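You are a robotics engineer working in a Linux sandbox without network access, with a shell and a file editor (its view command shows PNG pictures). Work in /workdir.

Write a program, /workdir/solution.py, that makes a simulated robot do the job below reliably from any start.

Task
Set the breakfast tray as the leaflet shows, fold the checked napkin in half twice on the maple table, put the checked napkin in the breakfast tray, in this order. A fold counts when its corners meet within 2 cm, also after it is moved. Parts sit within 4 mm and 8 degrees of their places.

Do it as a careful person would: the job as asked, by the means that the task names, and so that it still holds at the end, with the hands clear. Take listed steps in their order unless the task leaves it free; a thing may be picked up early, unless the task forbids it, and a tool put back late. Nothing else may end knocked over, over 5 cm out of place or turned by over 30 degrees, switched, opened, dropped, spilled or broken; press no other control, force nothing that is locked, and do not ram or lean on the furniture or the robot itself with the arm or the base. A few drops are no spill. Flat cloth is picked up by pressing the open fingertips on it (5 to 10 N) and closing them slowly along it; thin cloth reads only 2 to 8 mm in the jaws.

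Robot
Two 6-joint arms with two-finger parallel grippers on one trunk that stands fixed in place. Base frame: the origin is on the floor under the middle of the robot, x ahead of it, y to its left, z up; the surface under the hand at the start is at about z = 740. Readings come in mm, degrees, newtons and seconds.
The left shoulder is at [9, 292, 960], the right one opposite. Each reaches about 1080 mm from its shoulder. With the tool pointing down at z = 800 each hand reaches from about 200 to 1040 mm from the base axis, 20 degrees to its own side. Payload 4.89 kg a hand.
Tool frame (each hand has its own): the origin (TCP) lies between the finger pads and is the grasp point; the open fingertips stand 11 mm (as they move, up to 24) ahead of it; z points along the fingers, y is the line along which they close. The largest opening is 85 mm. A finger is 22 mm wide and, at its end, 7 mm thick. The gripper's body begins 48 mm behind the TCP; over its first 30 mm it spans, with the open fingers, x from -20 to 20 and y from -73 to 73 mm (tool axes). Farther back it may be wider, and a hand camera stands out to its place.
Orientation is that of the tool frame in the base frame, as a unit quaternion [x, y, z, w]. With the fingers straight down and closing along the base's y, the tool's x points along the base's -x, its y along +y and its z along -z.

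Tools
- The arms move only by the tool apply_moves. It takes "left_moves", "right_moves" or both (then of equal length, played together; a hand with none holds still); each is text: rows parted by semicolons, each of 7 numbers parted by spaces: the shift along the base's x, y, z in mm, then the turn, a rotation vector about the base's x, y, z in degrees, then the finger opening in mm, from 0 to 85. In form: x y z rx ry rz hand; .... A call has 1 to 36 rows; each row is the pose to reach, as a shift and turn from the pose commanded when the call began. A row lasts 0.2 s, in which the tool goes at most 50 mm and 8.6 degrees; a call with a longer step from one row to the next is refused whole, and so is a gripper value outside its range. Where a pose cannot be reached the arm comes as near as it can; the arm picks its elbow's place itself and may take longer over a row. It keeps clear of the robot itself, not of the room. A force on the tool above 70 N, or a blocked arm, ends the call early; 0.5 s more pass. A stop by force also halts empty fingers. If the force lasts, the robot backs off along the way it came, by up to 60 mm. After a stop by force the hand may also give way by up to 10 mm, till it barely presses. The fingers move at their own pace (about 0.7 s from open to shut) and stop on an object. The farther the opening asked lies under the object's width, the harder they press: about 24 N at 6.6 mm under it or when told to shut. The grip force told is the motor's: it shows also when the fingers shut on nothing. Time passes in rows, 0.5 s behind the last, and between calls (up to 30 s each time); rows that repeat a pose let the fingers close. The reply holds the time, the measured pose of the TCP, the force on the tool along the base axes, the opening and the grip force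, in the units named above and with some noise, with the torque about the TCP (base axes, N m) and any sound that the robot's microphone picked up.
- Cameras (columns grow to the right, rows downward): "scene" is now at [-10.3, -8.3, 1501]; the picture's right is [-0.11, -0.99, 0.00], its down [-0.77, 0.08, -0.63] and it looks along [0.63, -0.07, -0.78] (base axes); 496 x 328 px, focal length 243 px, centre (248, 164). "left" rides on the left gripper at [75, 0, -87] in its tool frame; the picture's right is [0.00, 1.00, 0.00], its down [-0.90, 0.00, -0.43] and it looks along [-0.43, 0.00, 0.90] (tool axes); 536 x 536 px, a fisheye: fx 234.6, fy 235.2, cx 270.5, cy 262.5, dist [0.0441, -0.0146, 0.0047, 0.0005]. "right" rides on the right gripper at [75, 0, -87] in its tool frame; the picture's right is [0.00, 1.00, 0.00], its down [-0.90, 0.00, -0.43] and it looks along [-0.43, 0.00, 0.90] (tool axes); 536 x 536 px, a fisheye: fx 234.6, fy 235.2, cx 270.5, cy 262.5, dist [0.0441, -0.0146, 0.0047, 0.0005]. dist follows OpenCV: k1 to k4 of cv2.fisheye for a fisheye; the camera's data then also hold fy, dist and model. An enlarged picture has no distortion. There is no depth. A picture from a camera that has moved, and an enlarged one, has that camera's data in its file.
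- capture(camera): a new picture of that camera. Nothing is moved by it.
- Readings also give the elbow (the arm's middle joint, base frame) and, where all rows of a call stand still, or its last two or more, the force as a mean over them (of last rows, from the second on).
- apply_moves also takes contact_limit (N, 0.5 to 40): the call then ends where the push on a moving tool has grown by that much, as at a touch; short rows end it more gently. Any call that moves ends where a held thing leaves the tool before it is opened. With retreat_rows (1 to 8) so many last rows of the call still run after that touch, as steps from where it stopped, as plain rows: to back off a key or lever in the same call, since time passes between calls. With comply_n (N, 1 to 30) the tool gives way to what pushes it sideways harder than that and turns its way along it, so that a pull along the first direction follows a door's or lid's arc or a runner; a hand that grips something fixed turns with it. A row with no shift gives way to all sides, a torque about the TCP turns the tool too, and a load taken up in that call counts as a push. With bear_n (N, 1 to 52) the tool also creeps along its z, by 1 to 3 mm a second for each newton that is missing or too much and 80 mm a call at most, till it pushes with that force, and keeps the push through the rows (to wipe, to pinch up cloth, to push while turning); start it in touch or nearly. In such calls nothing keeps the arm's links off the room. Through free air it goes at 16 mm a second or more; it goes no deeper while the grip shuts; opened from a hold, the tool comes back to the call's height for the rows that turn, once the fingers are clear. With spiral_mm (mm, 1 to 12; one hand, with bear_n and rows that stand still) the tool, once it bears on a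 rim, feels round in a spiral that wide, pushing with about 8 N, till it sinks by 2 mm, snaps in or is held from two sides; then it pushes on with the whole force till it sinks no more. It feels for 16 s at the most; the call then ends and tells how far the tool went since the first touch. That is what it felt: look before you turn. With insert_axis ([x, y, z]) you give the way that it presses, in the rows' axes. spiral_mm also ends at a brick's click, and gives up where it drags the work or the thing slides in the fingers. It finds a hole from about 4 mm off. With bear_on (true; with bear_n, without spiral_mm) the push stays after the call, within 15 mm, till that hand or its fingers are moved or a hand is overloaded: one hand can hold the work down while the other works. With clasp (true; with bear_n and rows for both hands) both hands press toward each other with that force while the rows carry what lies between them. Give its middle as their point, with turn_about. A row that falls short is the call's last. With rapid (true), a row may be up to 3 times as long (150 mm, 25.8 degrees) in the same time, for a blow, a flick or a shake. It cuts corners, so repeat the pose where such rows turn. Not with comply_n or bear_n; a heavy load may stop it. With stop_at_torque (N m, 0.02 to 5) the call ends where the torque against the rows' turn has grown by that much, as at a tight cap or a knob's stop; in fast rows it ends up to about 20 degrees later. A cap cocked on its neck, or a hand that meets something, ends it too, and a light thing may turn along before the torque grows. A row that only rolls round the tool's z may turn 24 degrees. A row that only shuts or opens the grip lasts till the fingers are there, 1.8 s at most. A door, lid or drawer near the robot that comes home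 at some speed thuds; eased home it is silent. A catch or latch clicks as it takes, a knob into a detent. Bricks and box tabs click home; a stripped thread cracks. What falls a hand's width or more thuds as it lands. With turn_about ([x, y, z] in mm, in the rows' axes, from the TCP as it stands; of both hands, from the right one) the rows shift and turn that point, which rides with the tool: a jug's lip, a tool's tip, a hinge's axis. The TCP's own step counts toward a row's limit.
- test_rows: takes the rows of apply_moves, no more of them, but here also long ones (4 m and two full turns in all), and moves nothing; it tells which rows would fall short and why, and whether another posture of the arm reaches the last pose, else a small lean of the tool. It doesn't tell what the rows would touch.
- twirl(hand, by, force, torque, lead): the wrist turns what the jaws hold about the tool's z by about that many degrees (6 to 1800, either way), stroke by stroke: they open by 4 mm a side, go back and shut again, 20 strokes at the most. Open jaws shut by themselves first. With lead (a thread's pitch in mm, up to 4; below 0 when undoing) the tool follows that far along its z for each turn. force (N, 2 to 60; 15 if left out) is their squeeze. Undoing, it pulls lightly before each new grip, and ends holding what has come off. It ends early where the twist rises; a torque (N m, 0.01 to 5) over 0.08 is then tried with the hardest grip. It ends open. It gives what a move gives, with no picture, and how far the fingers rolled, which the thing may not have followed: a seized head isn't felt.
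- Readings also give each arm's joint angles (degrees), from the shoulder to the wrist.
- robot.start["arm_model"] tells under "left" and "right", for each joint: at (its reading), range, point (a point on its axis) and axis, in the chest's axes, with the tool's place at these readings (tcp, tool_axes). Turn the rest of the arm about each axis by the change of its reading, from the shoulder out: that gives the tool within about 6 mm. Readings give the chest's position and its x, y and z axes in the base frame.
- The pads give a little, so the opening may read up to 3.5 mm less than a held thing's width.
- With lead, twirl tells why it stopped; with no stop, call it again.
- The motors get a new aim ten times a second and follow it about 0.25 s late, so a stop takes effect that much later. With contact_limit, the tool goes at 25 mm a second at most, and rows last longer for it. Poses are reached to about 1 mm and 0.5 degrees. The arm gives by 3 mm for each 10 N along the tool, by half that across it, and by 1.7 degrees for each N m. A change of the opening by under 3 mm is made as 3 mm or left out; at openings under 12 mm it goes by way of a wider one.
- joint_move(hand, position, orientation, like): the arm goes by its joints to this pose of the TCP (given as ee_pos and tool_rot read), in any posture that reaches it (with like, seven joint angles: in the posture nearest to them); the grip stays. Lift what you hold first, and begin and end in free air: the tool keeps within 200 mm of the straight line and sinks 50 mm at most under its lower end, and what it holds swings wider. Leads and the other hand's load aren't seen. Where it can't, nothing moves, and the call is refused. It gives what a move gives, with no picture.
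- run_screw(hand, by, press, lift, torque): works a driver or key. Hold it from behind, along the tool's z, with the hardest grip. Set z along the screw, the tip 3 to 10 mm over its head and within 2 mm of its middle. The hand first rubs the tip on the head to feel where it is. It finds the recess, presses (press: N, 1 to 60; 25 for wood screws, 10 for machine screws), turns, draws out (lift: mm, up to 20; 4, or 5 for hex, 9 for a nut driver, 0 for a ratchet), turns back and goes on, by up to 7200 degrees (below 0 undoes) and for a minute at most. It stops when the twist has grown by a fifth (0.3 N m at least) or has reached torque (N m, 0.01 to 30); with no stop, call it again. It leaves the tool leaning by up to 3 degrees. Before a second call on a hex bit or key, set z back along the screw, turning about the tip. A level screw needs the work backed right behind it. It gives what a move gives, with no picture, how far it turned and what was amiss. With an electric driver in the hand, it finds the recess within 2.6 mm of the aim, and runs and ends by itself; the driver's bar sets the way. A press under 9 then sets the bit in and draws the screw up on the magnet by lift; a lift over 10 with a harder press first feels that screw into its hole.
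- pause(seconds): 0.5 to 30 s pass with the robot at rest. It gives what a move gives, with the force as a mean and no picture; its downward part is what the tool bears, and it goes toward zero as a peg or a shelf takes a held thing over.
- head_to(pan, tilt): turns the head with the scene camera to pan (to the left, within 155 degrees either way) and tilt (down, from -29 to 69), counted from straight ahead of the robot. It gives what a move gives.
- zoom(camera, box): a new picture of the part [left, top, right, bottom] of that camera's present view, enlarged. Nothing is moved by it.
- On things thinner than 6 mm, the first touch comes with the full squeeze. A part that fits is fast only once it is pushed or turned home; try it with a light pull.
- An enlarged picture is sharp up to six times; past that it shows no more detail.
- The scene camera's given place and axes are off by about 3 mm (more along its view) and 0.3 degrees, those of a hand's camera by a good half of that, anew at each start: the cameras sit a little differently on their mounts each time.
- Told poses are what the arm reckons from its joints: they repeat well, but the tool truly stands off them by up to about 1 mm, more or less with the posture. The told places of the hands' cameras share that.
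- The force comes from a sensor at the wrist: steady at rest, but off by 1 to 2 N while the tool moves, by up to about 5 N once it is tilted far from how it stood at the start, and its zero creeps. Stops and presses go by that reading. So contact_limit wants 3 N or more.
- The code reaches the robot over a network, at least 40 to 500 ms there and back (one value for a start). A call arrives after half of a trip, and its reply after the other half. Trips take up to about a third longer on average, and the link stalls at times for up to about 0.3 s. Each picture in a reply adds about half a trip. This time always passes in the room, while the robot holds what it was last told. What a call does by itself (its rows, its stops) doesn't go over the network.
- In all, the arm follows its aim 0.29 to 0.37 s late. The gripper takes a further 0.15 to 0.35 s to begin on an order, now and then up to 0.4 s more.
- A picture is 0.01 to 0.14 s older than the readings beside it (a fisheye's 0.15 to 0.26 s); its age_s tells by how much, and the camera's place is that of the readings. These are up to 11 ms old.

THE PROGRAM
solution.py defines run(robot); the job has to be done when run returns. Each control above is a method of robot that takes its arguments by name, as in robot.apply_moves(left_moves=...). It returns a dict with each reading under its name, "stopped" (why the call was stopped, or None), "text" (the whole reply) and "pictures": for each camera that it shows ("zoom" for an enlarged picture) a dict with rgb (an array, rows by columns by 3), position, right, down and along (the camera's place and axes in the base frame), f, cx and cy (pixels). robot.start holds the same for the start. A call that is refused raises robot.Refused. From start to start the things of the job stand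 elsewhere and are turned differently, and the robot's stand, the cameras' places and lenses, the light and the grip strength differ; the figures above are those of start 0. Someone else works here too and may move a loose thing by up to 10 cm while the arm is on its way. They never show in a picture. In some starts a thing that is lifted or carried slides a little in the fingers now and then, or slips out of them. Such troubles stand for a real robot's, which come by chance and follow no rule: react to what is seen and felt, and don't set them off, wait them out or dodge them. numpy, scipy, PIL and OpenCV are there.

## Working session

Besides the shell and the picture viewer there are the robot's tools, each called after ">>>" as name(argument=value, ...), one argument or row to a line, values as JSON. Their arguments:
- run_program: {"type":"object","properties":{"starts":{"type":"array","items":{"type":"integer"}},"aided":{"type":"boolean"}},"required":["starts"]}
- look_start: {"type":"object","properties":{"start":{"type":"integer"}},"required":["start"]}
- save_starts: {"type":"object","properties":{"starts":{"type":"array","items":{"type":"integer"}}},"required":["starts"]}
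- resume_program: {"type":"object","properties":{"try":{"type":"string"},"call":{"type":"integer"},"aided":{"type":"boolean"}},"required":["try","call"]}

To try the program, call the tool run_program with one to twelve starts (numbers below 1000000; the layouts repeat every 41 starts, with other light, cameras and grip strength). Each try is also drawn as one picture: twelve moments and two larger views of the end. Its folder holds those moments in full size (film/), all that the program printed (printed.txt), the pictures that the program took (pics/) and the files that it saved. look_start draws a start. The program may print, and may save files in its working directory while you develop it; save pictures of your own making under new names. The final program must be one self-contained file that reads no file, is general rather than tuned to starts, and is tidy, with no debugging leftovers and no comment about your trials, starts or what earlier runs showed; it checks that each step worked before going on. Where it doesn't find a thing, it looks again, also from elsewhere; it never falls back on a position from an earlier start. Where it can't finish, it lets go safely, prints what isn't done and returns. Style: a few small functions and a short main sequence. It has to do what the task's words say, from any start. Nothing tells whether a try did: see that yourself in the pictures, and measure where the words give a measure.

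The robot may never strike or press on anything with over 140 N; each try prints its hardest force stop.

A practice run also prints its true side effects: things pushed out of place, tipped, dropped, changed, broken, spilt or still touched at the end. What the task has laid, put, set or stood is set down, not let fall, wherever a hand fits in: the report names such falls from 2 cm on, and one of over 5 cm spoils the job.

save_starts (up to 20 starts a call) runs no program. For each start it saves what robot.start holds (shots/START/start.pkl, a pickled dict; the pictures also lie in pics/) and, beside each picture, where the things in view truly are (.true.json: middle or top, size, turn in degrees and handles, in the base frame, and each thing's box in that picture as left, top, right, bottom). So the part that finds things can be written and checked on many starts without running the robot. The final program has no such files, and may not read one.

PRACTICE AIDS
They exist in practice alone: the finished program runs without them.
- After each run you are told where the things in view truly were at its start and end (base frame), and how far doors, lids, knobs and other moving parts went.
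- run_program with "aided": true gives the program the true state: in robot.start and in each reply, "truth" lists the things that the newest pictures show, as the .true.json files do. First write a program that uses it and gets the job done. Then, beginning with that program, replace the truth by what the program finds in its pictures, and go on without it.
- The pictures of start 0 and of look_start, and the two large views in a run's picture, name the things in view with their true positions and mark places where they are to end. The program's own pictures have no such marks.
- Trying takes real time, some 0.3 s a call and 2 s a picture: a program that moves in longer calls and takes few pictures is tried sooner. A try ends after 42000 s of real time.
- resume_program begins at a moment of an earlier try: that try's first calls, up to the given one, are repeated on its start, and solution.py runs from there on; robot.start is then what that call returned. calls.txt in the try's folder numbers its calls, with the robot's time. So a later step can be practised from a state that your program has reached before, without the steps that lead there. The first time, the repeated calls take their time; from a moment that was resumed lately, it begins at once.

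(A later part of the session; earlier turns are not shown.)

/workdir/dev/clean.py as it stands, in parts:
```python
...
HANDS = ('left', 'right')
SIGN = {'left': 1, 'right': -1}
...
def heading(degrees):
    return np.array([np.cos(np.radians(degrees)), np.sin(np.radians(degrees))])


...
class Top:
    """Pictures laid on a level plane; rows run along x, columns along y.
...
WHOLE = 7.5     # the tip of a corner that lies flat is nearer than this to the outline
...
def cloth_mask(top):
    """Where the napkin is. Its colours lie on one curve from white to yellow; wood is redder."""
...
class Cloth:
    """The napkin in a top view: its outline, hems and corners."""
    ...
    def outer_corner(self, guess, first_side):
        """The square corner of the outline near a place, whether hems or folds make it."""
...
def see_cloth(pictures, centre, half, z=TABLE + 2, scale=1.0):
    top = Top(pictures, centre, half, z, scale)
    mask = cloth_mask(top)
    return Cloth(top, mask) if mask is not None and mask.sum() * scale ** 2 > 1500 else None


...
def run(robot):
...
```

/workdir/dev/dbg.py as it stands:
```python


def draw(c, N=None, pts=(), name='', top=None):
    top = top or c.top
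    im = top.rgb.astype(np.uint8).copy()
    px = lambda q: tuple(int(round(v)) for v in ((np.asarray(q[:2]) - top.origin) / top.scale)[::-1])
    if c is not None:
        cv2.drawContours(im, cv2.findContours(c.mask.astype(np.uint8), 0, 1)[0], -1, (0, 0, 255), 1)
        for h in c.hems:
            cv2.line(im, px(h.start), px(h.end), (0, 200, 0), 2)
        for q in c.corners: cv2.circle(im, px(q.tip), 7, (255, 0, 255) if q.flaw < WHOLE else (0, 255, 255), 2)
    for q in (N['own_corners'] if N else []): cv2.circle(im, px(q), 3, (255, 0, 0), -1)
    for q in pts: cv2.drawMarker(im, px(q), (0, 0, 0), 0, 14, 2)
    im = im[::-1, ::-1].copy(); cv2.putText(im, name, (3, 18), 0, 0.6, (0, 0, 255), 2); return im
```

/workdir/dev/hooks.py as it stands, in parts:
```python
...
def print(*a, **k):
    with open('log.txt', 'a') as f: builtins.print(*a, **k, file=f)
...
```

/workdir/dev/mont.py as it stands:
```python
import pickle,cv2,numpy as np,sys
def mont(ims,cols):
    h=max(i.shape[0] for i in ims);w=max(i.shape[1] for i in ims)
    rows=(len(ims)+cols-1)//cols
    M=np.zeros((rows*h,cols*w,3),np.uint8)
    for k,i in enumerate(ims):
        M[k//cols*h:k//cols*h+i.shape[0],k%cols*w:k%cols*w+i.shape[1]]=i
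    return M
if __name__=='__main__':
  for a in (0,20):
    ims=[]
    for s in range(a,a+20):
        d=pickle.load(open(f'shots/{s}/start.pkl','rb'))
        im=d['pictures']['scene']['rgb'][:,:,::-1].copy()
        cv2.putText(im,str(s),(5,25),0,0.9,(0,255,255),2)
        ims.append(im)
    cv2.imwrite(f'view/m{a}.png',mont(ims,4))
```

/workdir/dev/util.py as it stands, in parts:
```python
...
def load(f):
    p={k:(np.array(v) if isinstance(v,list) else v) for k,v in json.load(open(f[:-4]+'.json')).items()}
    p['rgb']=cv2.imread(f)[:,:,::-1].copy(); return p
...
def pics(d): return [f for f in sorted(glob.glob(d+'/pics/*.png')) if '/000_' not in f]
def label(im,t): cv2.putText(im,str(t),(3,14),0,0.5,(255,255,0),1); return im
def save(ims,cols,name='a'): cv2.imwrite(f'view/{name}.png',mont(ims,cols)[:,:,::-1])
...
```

View /workdir/view/b.png

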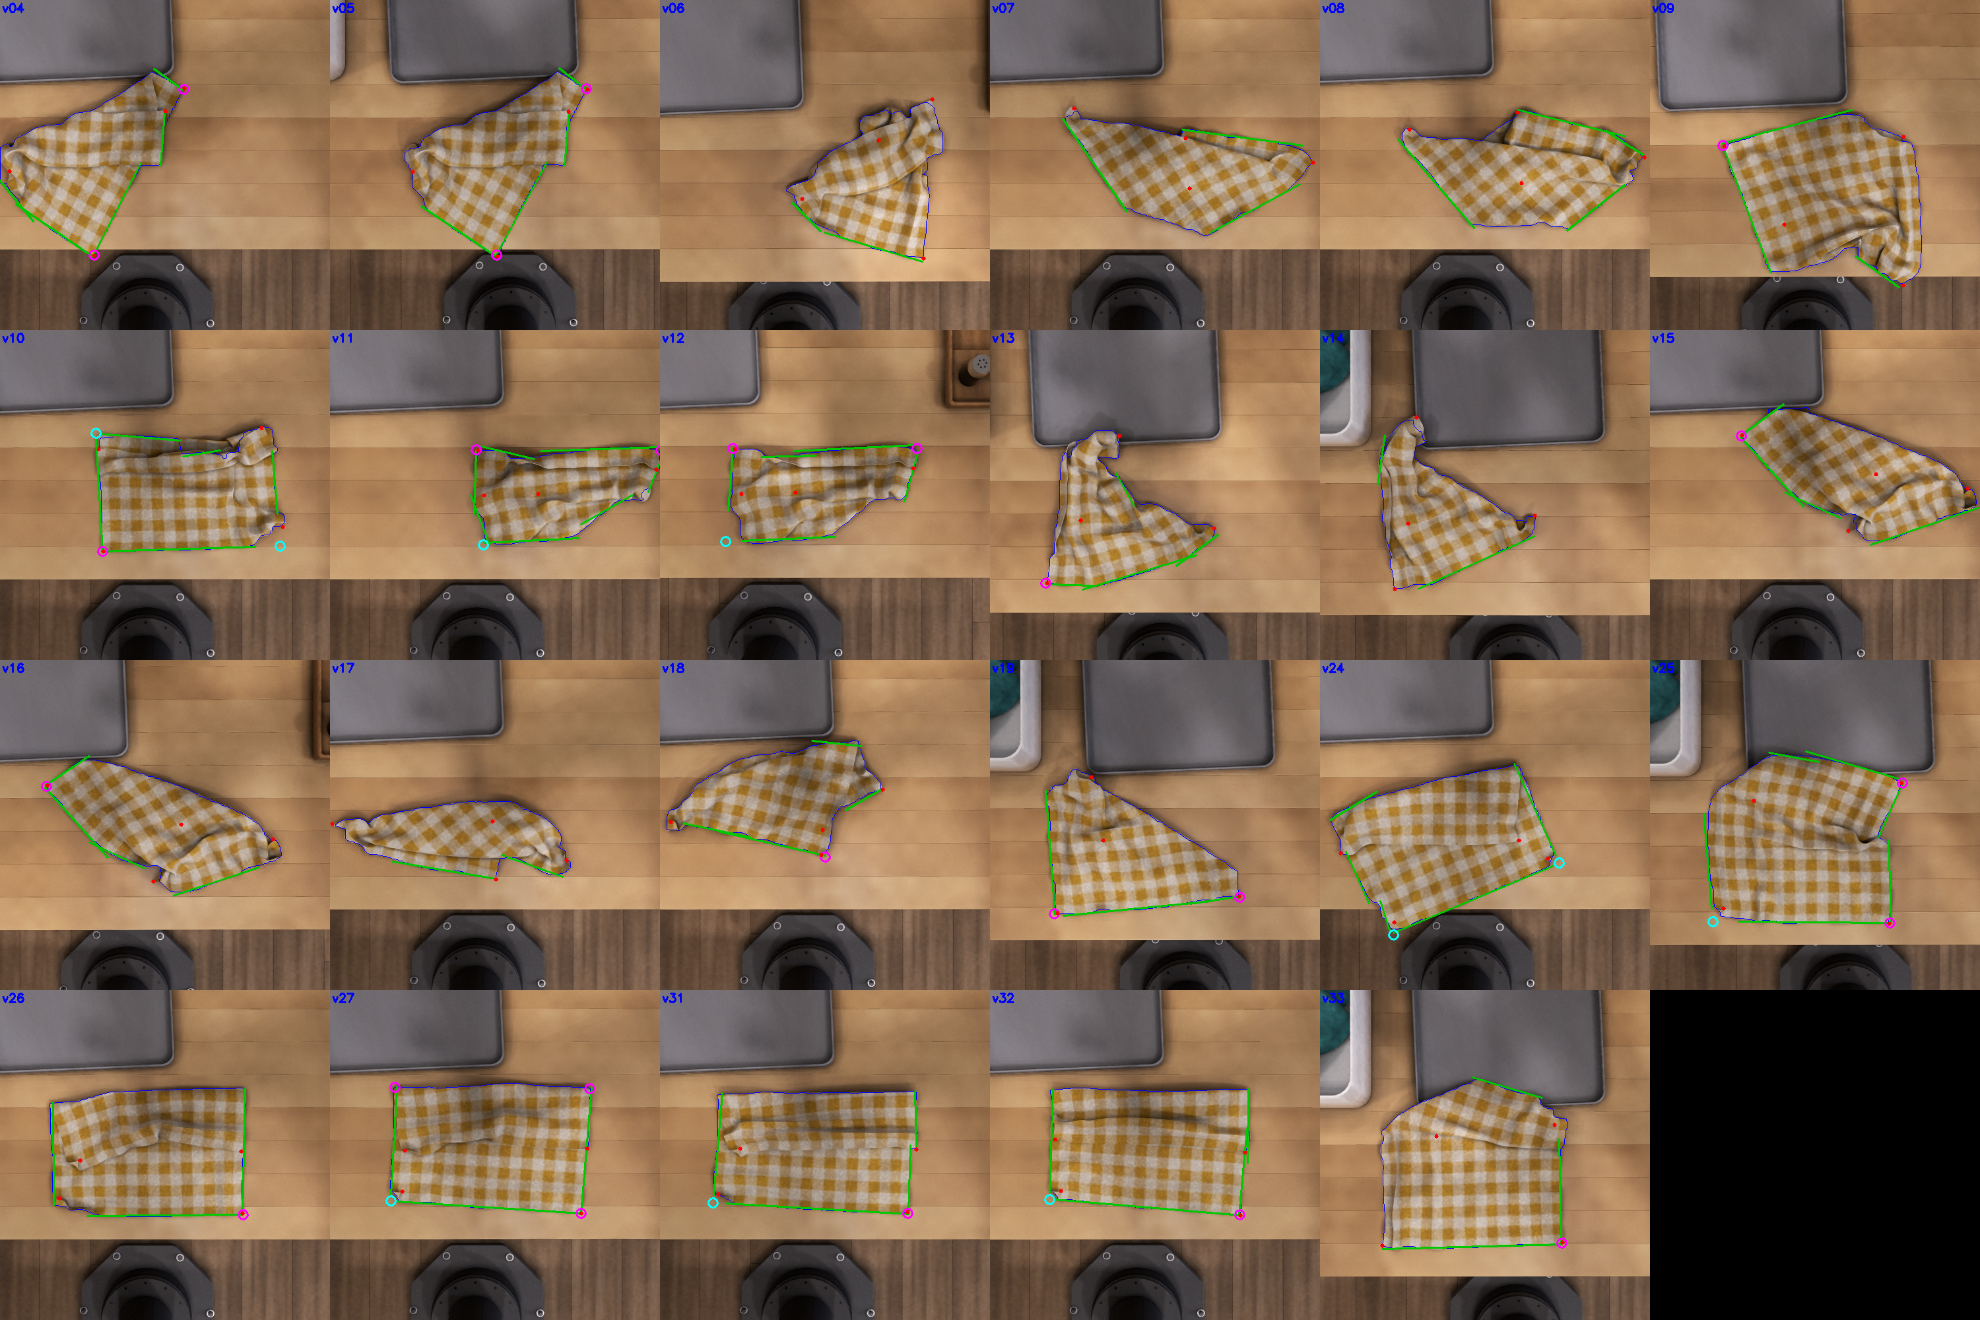

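View /workdir/view/a.png

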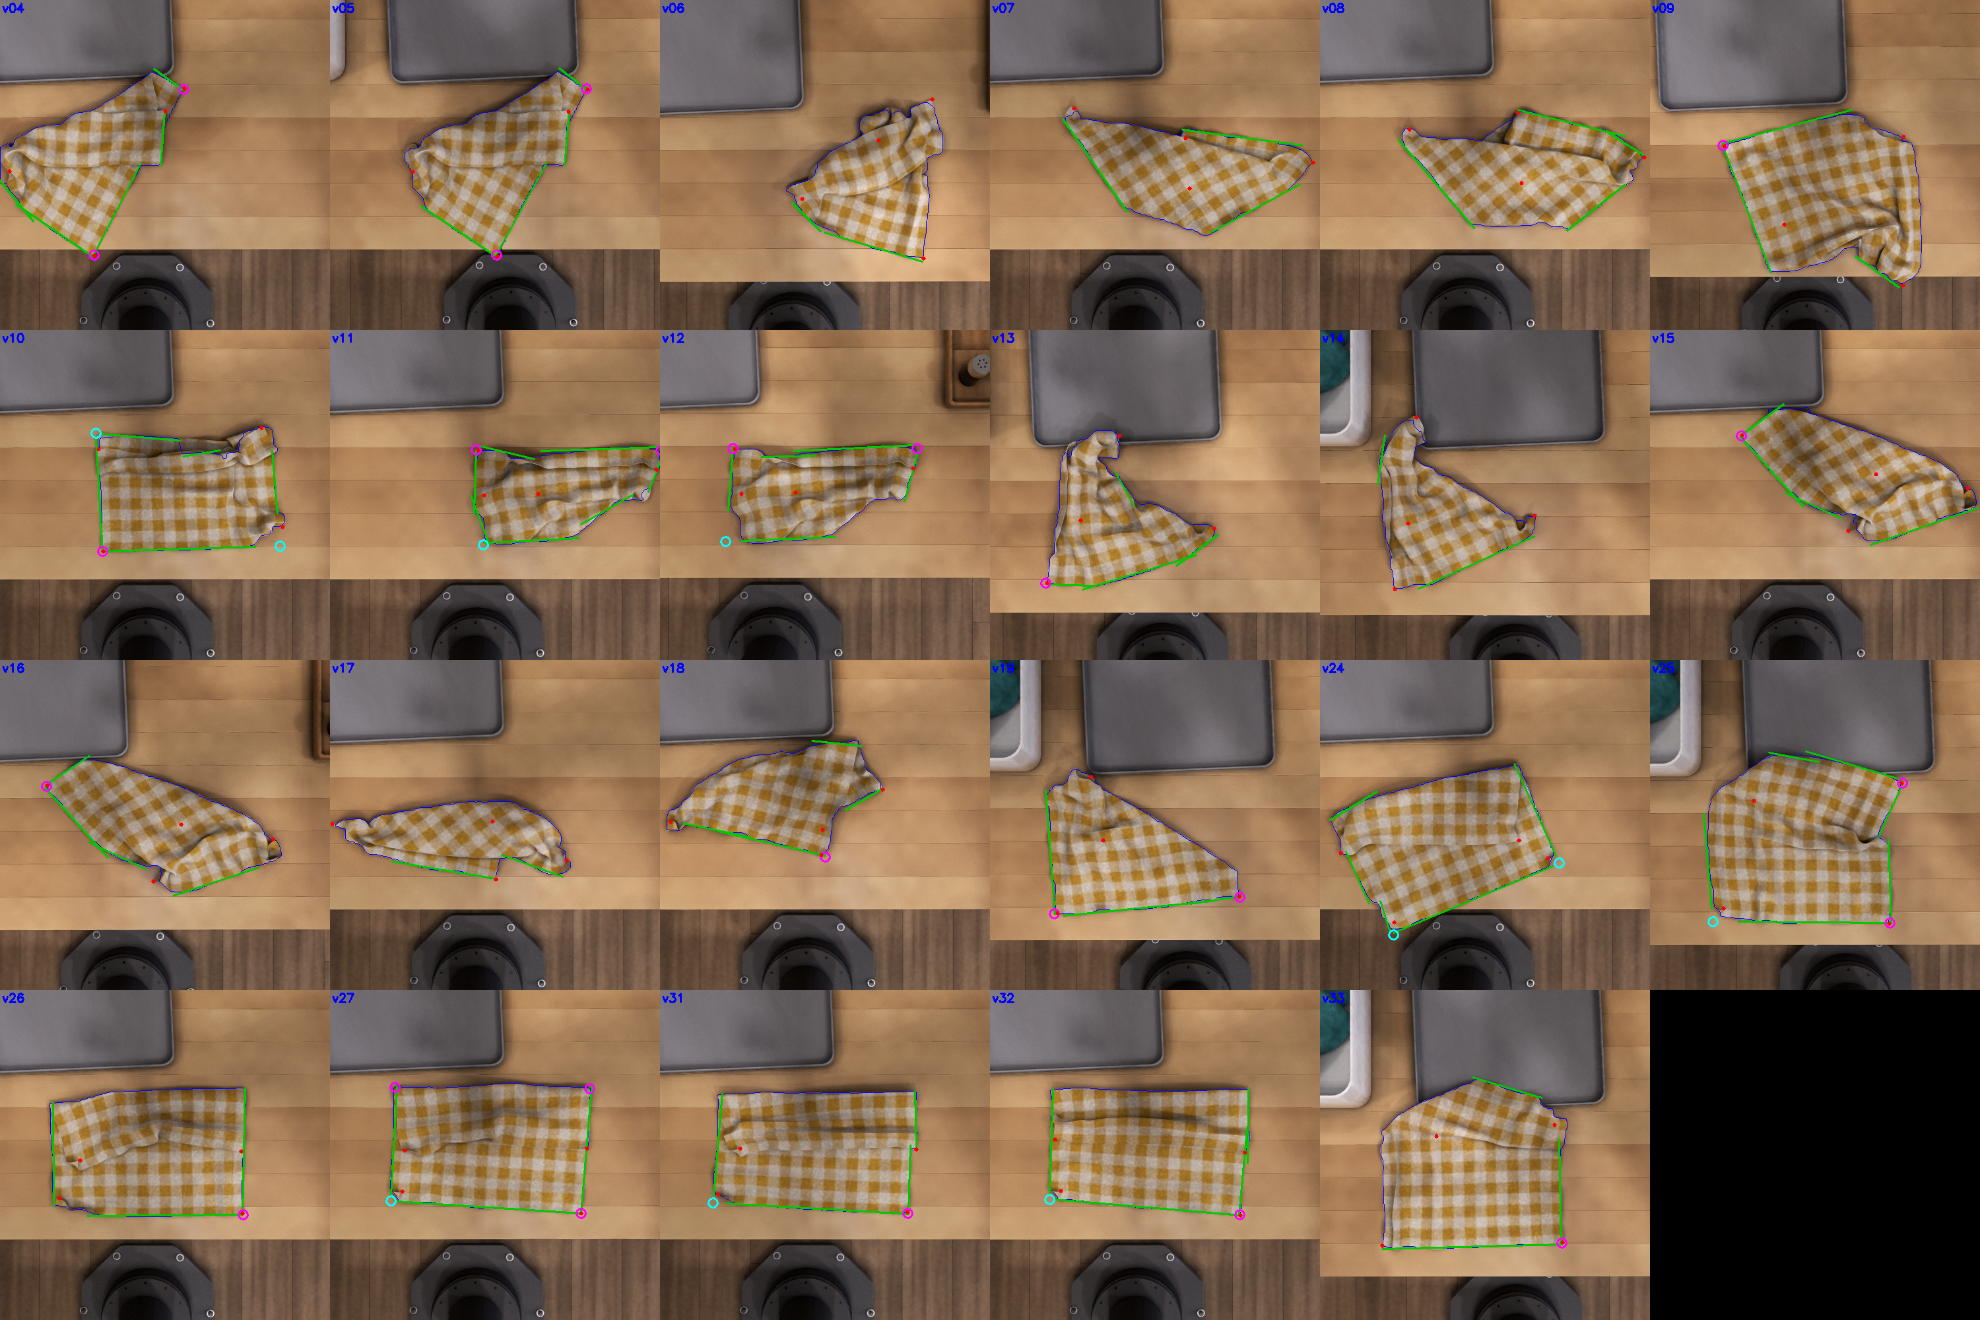

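```bash
cd /workdir && ls runs/031_start40/pics/*.png | xargs -n1 basename | tr '\n' ' ' | cut -c1-1500; echo; for d in runs/031_*; do echo $d $(ls $d/pics/*.png | wc -l) $(grep -c "zoom\|capture" $d/calls.txt); done
```

```text
000_left.png 000_right.png 000_scene.png 003_scene.png 004_zoom.png 005_zoom.png 006_zoom.png 007_zoom.png 008_zoom.png 009_zoom.png 012_zoom.png 013_zoom.png 014_zoom.png 015_zoom.png 039_zoom.png 040_zoom.png 041_zoom.png 043_zoom.png 045_zoom.png 046_zoom.png 047_zoom.png 048_zoom.png 052_zoom.png 056_zoom.png 057_zoom.png 061_zoom.png 069_zoom.png 076_zoom.png 079_zoom.png 082_zoom.png 090_zoom.png 100_zoom.png 102_zoom.png 106_zoom.png 113_zoom.png 121_zoom.png 125_zoom.png 139_zoom.png 142_zoom.png 156_zoom.png 159_zoom.png 162_zoom.png 166_zoom.png 174_zoom.png 178_zoom.png 180_zoom.png 184_scene.png 185_zoom.png 186_zoom.png 187_zoom.png 188_zoom.png 189_zoom.png 190_zoom.png 193_zoom.png 195_zoom.png 197_zoom.png 201_scene.png 202_zoom.png 203_zoom.png 204_zoom.png 205_zoom.png 206_zoom.png 207_zoom.png 210_zoom.png 212_zoom.png 214_zoom.png 217_scene.png 218_zoom.png 219_zoom.png 220_zoom.png 221_zoom.png 222_zoom.png 223_zoom.png 226_zoom.png 228_zoom.png 230_zoom.png 234_scene.png 235_zoom.png 236_zoom.png 237_zoom.png 238_zoom.png 239_zoom.png 240_zoom.png 243_zoom.png 245_zoom.png 247_zoom.png 250_scene.png 251_zoom.png 252_zoom.png 253_zoom.png 254_zoom.png 255_zoom.png 256_zoom.png 259_zoom.png 261_zoom.png 263_zoom.png 266_scene.png 267_zoom.png 268_zoom.png 269_zoom.png 270_zoom.png 271_zoom.png 272_zoom.png 275_zoom.png 277_zoom.png 279_zoom.png 282_scene.png 283_zoom.png 284_zoom.png 285_zoom.png 286_zoom.png 287_zoom.png 288_zoom.png 291_zoom.png 293_zoom

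runs/031_start40 214 211
runs/031_start41 116 113
runs/031_start46 167 164
runs/031_start48 112 109
runs/031_start51 104 101
runs/031_start61 261 258
runs/031_start70 291 288
runs/031_start74 126 123
runs/031_start77 128 125
runs/031_start78 257 254
runs/031_start79 196 193
runs/031_start80 123 120
```

```bash
cd /workdir && cat >> dev/util.py <<'EOF'
def shots(d):
    """call number -> (kind, kind before, time, file) for the picture calls of a run"""
    C=[(int(l.split()[0]),l.split()[3],float(l.split()[1])) for l in open(d+'/calls.txt')]
    P=sorted(pics(d),key=lambda f:int(os.path.basename(f).split('_')[0])); K=[i for i,c in enumerate(C) if c[1] in('zoom','capture')]
    return {C[i][0]:(C[i][1],C[i-1][1],C[i][2],f) for i,f in zip(K,P)}
EOF
cat > dev/glances.py <<'EOF'
import sys; sys.path.insert(0,'dev')
from util import *
# usage: glances.py RUN_START first last cols size: the zooms after a pause
d='runs/'+sys.argv[1]; ims=[]
for n,(k,b,t,f) in shots(d).items():
    if k=='zoom' and b=='pause' and int(sys.argv[2])<=n<=int(sys.argv[3]):
        im=load(f)['rgb']; S=int(sys.argv[5]); ims.append(label(cv2.resize(im,(S,S),interpolation=cv2.INTER_AREA),f'{n} t{t:.0f}'))
save(ims,int(sys.argv[4]))
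EOF
python dev/glances.py 031_start79 160 492 7 220 && cp view/a.png view/b.png; python dev/glances.py 031_start40 135 260 5 200
```

```text
(no output)
```

View /workdir/view/b.png

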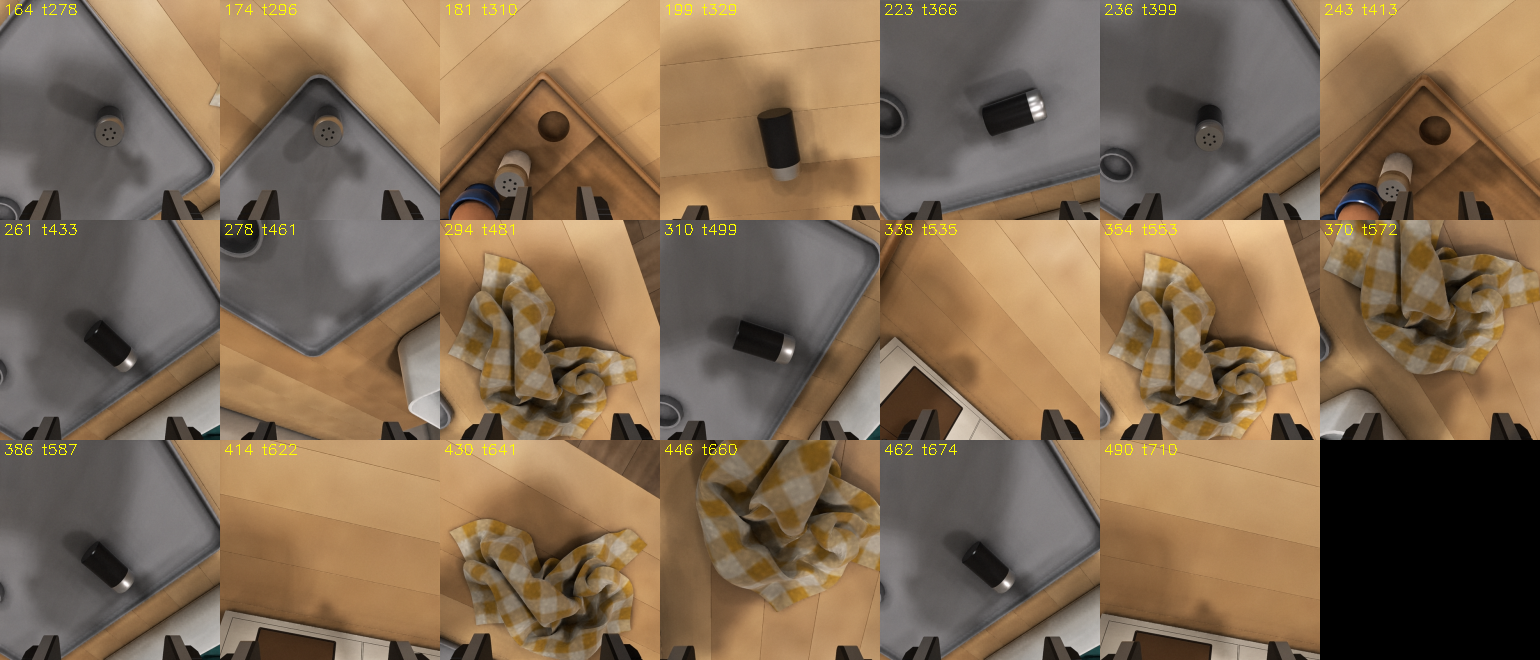

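View /workdir/view/a.png

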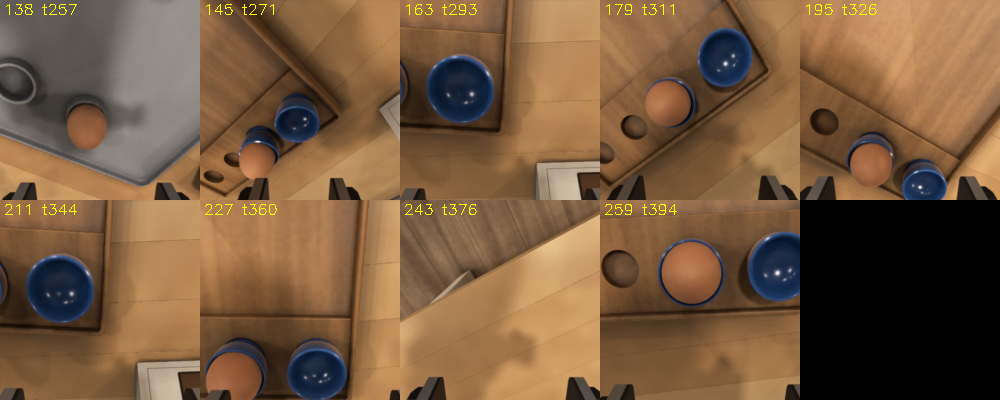

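```bash
cd /workdir && grep -n "def draw\|def show\|def view" -A22 dev/dbg.py dev/hooks.py dev/clothlog.py | head -60; cat > dev/rebuild.py <<'EOF'
import os; os.environ['OMP_NUM_THREADS']=os.environ['OPENBLAS_NUM_THREADS']='1'
import sys; sys.path.insert(0,'dev')
from util import *; import clean as S; from clean import *
from multiprocessing import Pool
def groups(d):
    T=shots(d); out=[]; ks=sorted(T); i=0
    while i<len(ks):
        n=ks[i]; run=[n]
        while n+len(run) in T: run.append(n+len(run))
        i+=len(run); P=json.load(open(T[n][3][:-4]+'.json'))
        if T[n][1]=='apply_moves' and P['position'][2]<1400: out.append((d,n,T[n][2],[T[k][3] for k in run]))
    return out
def draw(c,top):
    im=np.ascontiguousarray(top.rgb[::-1,::-1].clip(0,255).astype(np.uint8)); N=len(im); px=lambda xy:tuple(int(v) for v in (N-1-(np.array(xy)-top.origin)/top.scale)[::-1])
    if c:
        cv2.polylines(im,[np.array([px(p) for p in c.outline])],True,(0,0,255),1)
        for h in c.hems: cv2.line(im,px(h.start),px(h.end),(0,200,0),2)
        for k in c.corners: cv2.circle(im,px(k.tip),7,(255,0,255) if k.flaw<WHOLE else (0,255,255),2)
    return im
def job(g):
    d,n,t,files=g; P=[load(f) for f in files]
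    if len(P)==4:
        cam=P[0]['position']; xy=cam[:2]+(25,0); half=round((cam[2]-827)/1.9/10)*10; top=Top(P,xy,half); m=cloth_mask(top); c=Cloth(top,m) if m is not None and m.sum()>1500 else None
        return dict(d=d,n=n,t=t,kind='look',xy=xy,half=half,cloth=c,im=draw(c,top))
    return dict(d=d,n=n,t=t,kind='half',files=files)
if __name__=='__main__':
    os.makedirs('cache',exist_ok=True)
    for s in sys.argv[2:]:
        d=f'runs/{sys.argv[1]}_start{s}'
        with Pool(2) as p: R=p.map(job,groups(d))
        pickle.dump(R,open(f'cache/r{sys.argv[1]}_{s}.pkl','wb')); print(s,' '.join(f"{r['n']}:{r['kind'][0]}{r.get('half',len(r.get('files',[])))}" for r in R))
EOF
time python dev/rebuild.py 031 70 78 61 51 46; df -h . | tail -1
```

```text
dev/dbg.py:3:def draw(c, N=None, pts=(), name='', top=None):
dev/dbg.py-4-    top = top or c.top
dev/dbg.py-5-    im = top.rgb.astype(np.uint8).copy()
dev/dbg.py-6-    px = lambda q: tuple(int(round(v)) for v in ((np.asarray(q[:2]) - top.origin) / top.scale)[::-1])
dev/dbg.py-7-    if c is not None:
dev/dbg.py-8-        cv2.drawContours(im, cv2.findContours(c.mask.astype(np.uint8), 0, 1)[0], -1, (0, 0, 255), 1)
dev/dbg.py-9-        for h in c.hems:
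dev/dbg.py-10-            cv2.line(im, px(h.start), px(h.end), (0, 200, 0), 2)
dev/dbg.py-11-        for q in c.corners: cv2.circle(im, px(q.tip), 7, (255, 0, 255) if q.flaw < WHOLE else (0, 255, 255), 2)
dev/dbg.py-12-    for q in (N['own_corners'] if N else []): cv2.circle(im, px(q), 3, (255, 0, 0), -1)
dev/dbg.py-13-    for q in pts: cv2.drawMarker(im, px(q), (0, 0, 0), 0, 14, 2)
dev/dbg.py-14-    im = im[::-1, ::-1].copy(); cv2.putText(im, name, (3, 18), 0, 0.6, (0, 0, 255), 2); return im
70 11:l150 26:l250 195:l250 212:l250 229:l250 246:l250 266:l250 279:h2 287:l210 297:l190 307:l210 326:h2 336:l150 355:l130 378:l60 394:l250 409:l250 414:l250 434:l250 447:h2 455:l210 472:l250 486:h2 491:h2 499:l250 512:h2 520:l210 530:l190 540:l210 558:h2 568:l150 587:l140 610:l50 626:l250 641:l250 646:l250 663:l250 680:l250 697:l250 715:l250 730:l250 747:l250 768:l250 773:l250 790:l250 804:h2 812:l210 822:l190 832:l210 851:h2 861:l150 880:l140 903:l60 918:l250 933:l250 938:l250 953:l250 958:l250 975:l250 992:l250 1009:l250
78 11:l150 32:l250 201:l250 218:l250 236:l250 253:l250 267:h2 272:h2 280:l250 299:l250 318:l250 337:l250 354:l250 368:h1 372:h1 379:l250 393:h2 401:l210 406:l250 423:l250 437:h2 445:l210 455:l190 465:l210 484:h1 488:h1 492:h1 501:l150 518:l250 533:l250 538:l250 555:l250 569:l250 583:l250 600:l250 621:l250 626:l250 643:l250 657:h2 662:h2 670:l250 690:l250 707:l250 727:l250 741:h2 746:h2 754:l250 773:l250 793:l250 810:l250 830:l250 850:l250 867:l250 881:h2 886:h2 894:l250 907:h2 915:l210 925:l190 935:l210 953:h2 958:h2 963:h2 973:l150
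61 11:l150 32:l250 340:l250 357:l250 372:l250 393:l250 410:l250 424:h2 432:l210 449:l250 463:l250 483:l250 501:l250 516:l250 521:l250 538:l250 559:l250 564:l250 581:l250 601:l250 614:h2 622:l210 632:l190 637:l200 659:l220 673:l220 690:l250 704:l250 725:l250 730:l250 750:l250 763:h2 771:l210 781:l190 791:l210 808:h2 818:l150 837:l140 854:l150
51 11:l150 32:l250 187:l250 204:l250 224:l250 237:h2 245:l210 255:l190 265:l210 283:h2 293:l150 312:l140 330:l150
46 11:l150 32:l250 215:l250 232:l250 252:l250 265:h2 273:l210 286:h1 290:h1 297:l250 311:l250 328:l250 345:l250 362:l250 382:l250 401:l250 414:h2 419:h2 427:l250 440:h2 445:h2 453:l250 470:l250 484:h2 489:h2 497:l210 507:l190 517:l210 536:h2 546:l150 565:l130 584:l150
/dev/vda        252G   11G   72G  13% /
real	1m2.133s
user	1m22.396s
sys	0m9.078s
```

```bash
cd /workdir && cat > dev/rv.py <<'EOF'
import sys; sys.path.insert(0,'dev')
from util import *; from clean import *
# usage: rv.py RUN size cols start[:lo-hi|:n,n,n] ...
S=int(sys.argv[2]); ims=[]
for a in sys.argv[4:]:
    s,_,sel=a.partition(':'); R=pickle.load(open(f'cache/r{sys.argv[1]}_{s}.pkl','rb'))
    for r in R:
        if sel and not (int(sel.split('-')[0])<=r['n']<=int(sel.split('-')[1]) if '-' in sel else str(r['n']) in sel.split(',')): continue
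        if r['kind']=='look': ims.append(label(cv2.resize(r['im'],(S,S),interpolation=cv2.INTER_AREA),f"{s}:{r['n']}"))
        elif ',' in sel: ims+=[label(cv2.resize(load(f)['rgb'],(S,S),interpolation=cv2.INTER_AREA),f"{s}:{r['n']}h") for f in r['files']]
save(ims,int(sys.argv[3]))
EOF
python dev/rv.py 031 260 6 70:287,336,355,378,394,455,520,568,587,610,626,812,861,880,903,918,0; python - <<'EOF'
import sys; sys.path.insert(0,'dev')
from util import *; from clean import *
T=shots('runs/031_start70')
for n in (336,355,378,610,903): print(n,json.load(open(T[n][3][:-4]+'.json')))
EOF
```

```text
336 {'position': [474.9, -165.9, 1113.3], 'right': [0.007, 1.0, -0.0007], 'down': [0.901, -0.0059, 0.4337], 'along': [0.4337, -0.0037, -0.9011], 'f': 684.1, 'cx': 464.9, 'cy': 771.9, 'age_s': 0.18}
355 {'position': [355.0, -171.8, 1082.4], 'right': [-0.0021, 1.0, -0.0063], 'down': [0.9042, 0.0046, 0.4271], 'along': [0.4271, -0.0048, -0.9042], 'f': 724.9, 'cx': 457.9, 'cy': 779.4, 'age_s': 0.188}
378 {'position': [929.4, -533.5, 931.6], 'right': [0.9011, 0.4336, 0.0133], 'down': [0.3844, -0.8123, 0.4387], 'along': [0.2011, -0.3901, -0.8986], 'f': 491.4, 'cx': 642.4, 'cy': 251.0, 'age_s': 0.185}
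610 {'position': [929.7, -534.5, 931.3], 'right': [0.9025, 0.4306, 0.0133], 'down': [0.3815, -0.8129, 0.4399], 'along': [0.2002, -0.392, -0.8979], 'f': 491.4, 'cx': 641.8, 'cy': 254.4, 'age_s': 0.183}
903 {'position': [928.8, -533.0, 932.4], 'right': [0.9023, 0.431, 0.0139], 'down': [0.3816, -0.813, 0.4398], 'along': [0.2009, -0.3915, -0.898], 'f': 496.2, 'cx': 643.4, 'cy': 249.3, 'age_s': 0.181}
```

View /workdir/view/a.png

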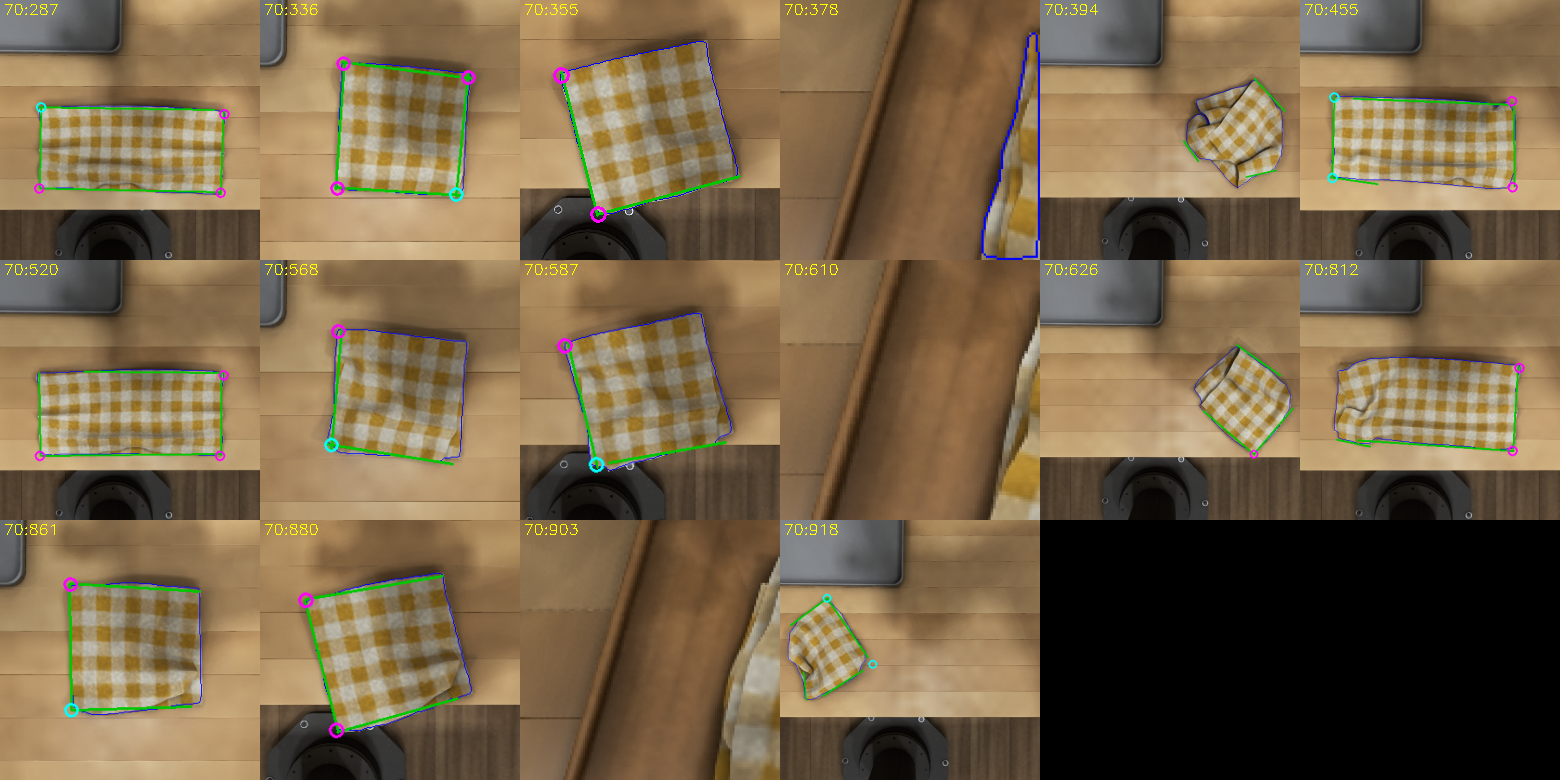

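```bash
cd /workdir && sed -n 372,380p runs/031_start70/calls.txt; python dev/rv.py 031 230 8 78:200-1000
```

```text
372 674.0 s apply_moves
373 678.0 s apply_moves
374 679.8 s apply_moves
375 681.3 s apply_moves
376 682.7 s apply_moves
377 684.4 s apply_moves
378 684.8 s zoom
379 685.4 s zoom
380 685.9 s zoom
```

View /workdir/view/a.png

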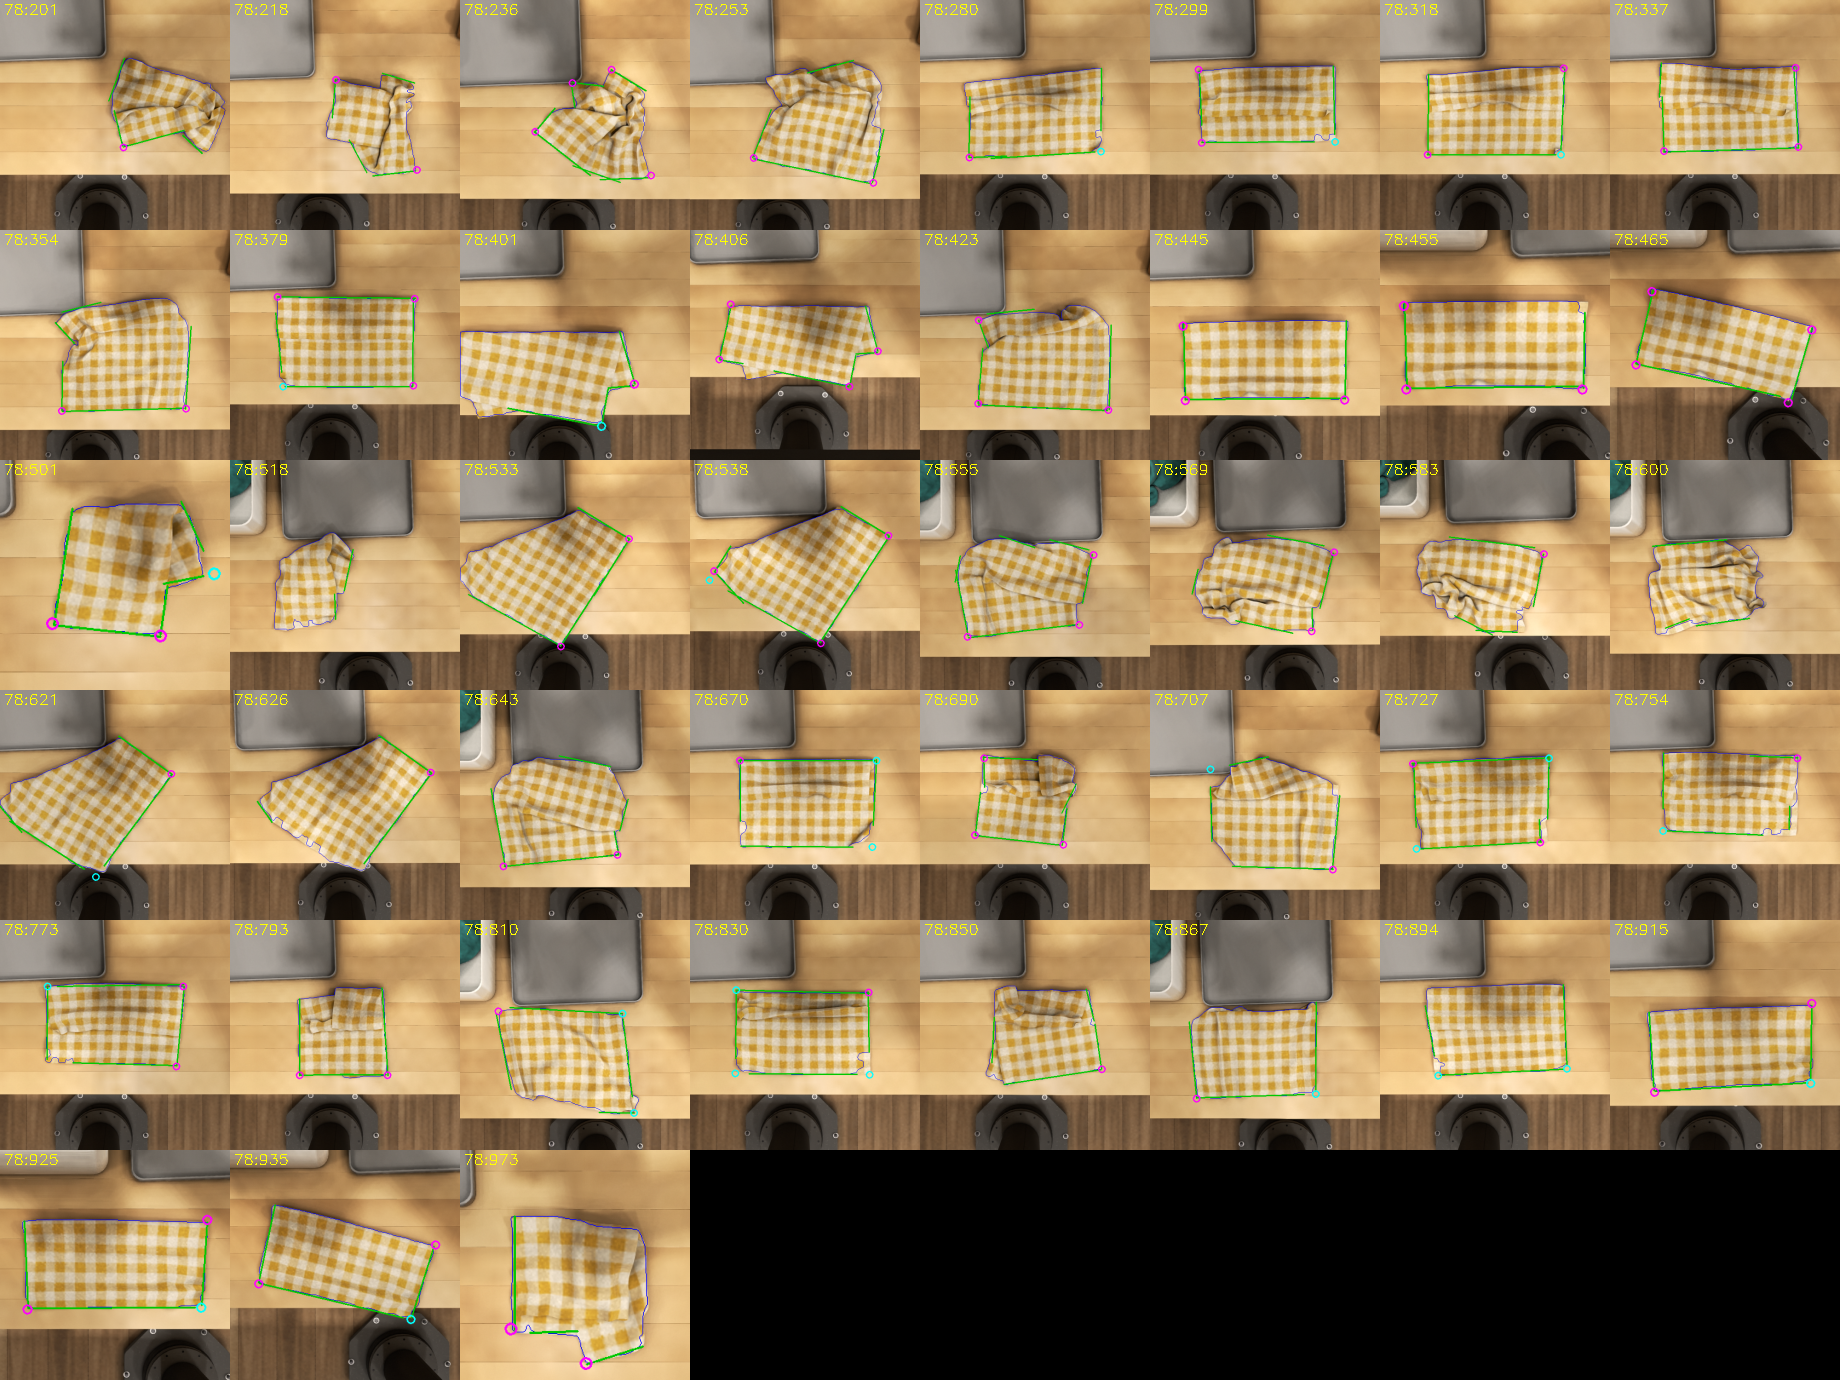

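```bash
cd /workdir && cat > dev/halves.py <<'EOF'
import os; os.environ['OMP_NUM_THREADS']=os.environ['OPENBLAS_NUM_THREADS']='1'
import sys; sys.path.insert(0,'dev')
from util import *; import clean as S; from clean import *; from rebuild import draw
def ground(p):
    h,w=p['rgb'].shape[:2]; pts=[]
    for u,v in ((0,0),(w,0),(0,h),(w,h)):
        r=p['along']+p['right']*(u-p['cx'])/p['f']+p['down']*(v-p['cy'])/p['f']; pts.append(p['position']+r*(742-p['position'][2])/r[2])
    return np.array(pts)[:,:2]
def guess_of(s,n,hand,R):
    prev=[r for r in R if r['kind']=='look' and r['n']<n][-1]; second=prev['half']<240 and prev['n']>n-32 and [r for r in R if r['kind']=='look' and r['n']>n][0]['half']==150
    edge,ty=FRONT[s]; lane=np.array([edge,ty-25]) if second else np.array([edge,max(ty+45,-60)]); depth=max(225,605-edge) if second else 210
    return lane+(depth-170,SIGN[hand]*(71 if second else 146))
FRONT={'78':(332,-140),'70':(332,-140),'61':(382,-140),'46':(332,10),'51':(332,10),'41':(332,-90),'48':(382,-190),'74':(332,-140),'77':(382,-90),'80':(332,-90)}
if __name__=='__main__':
  ims=[]
  for a in sys.argv[1:]:
    s,_,sel=a.partition(':'); R=pickle.load(open(f'cache/r031_{s}.pkl','rb'))
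    for r in R:
        if r['kind']=='half' and (not sel or str(r['n']) in sel.split(',')):
            for hand,f,fs in zip(HANDS,r['files'],(heading(-90),heading(0))):
                g=guess_of(s,r['n'],hand,R); top=Top([load(f)],g,90); c=see_cloth([load(f)],g,90); k=c and c.outer_corner(g,fs)
                if c: c.corners=[k] if k else []
                ims.append(label(cv2.resize(draw(c,top),(225,225)),f"{s}:{r['n']}{hand[0]} "+(f"{k.flaw:.0f} {(k.tip-g).round()}" if k else '-')))
  save(ims,8)
EOF
python dev/halves.py 78
```

```text
(no output)
```

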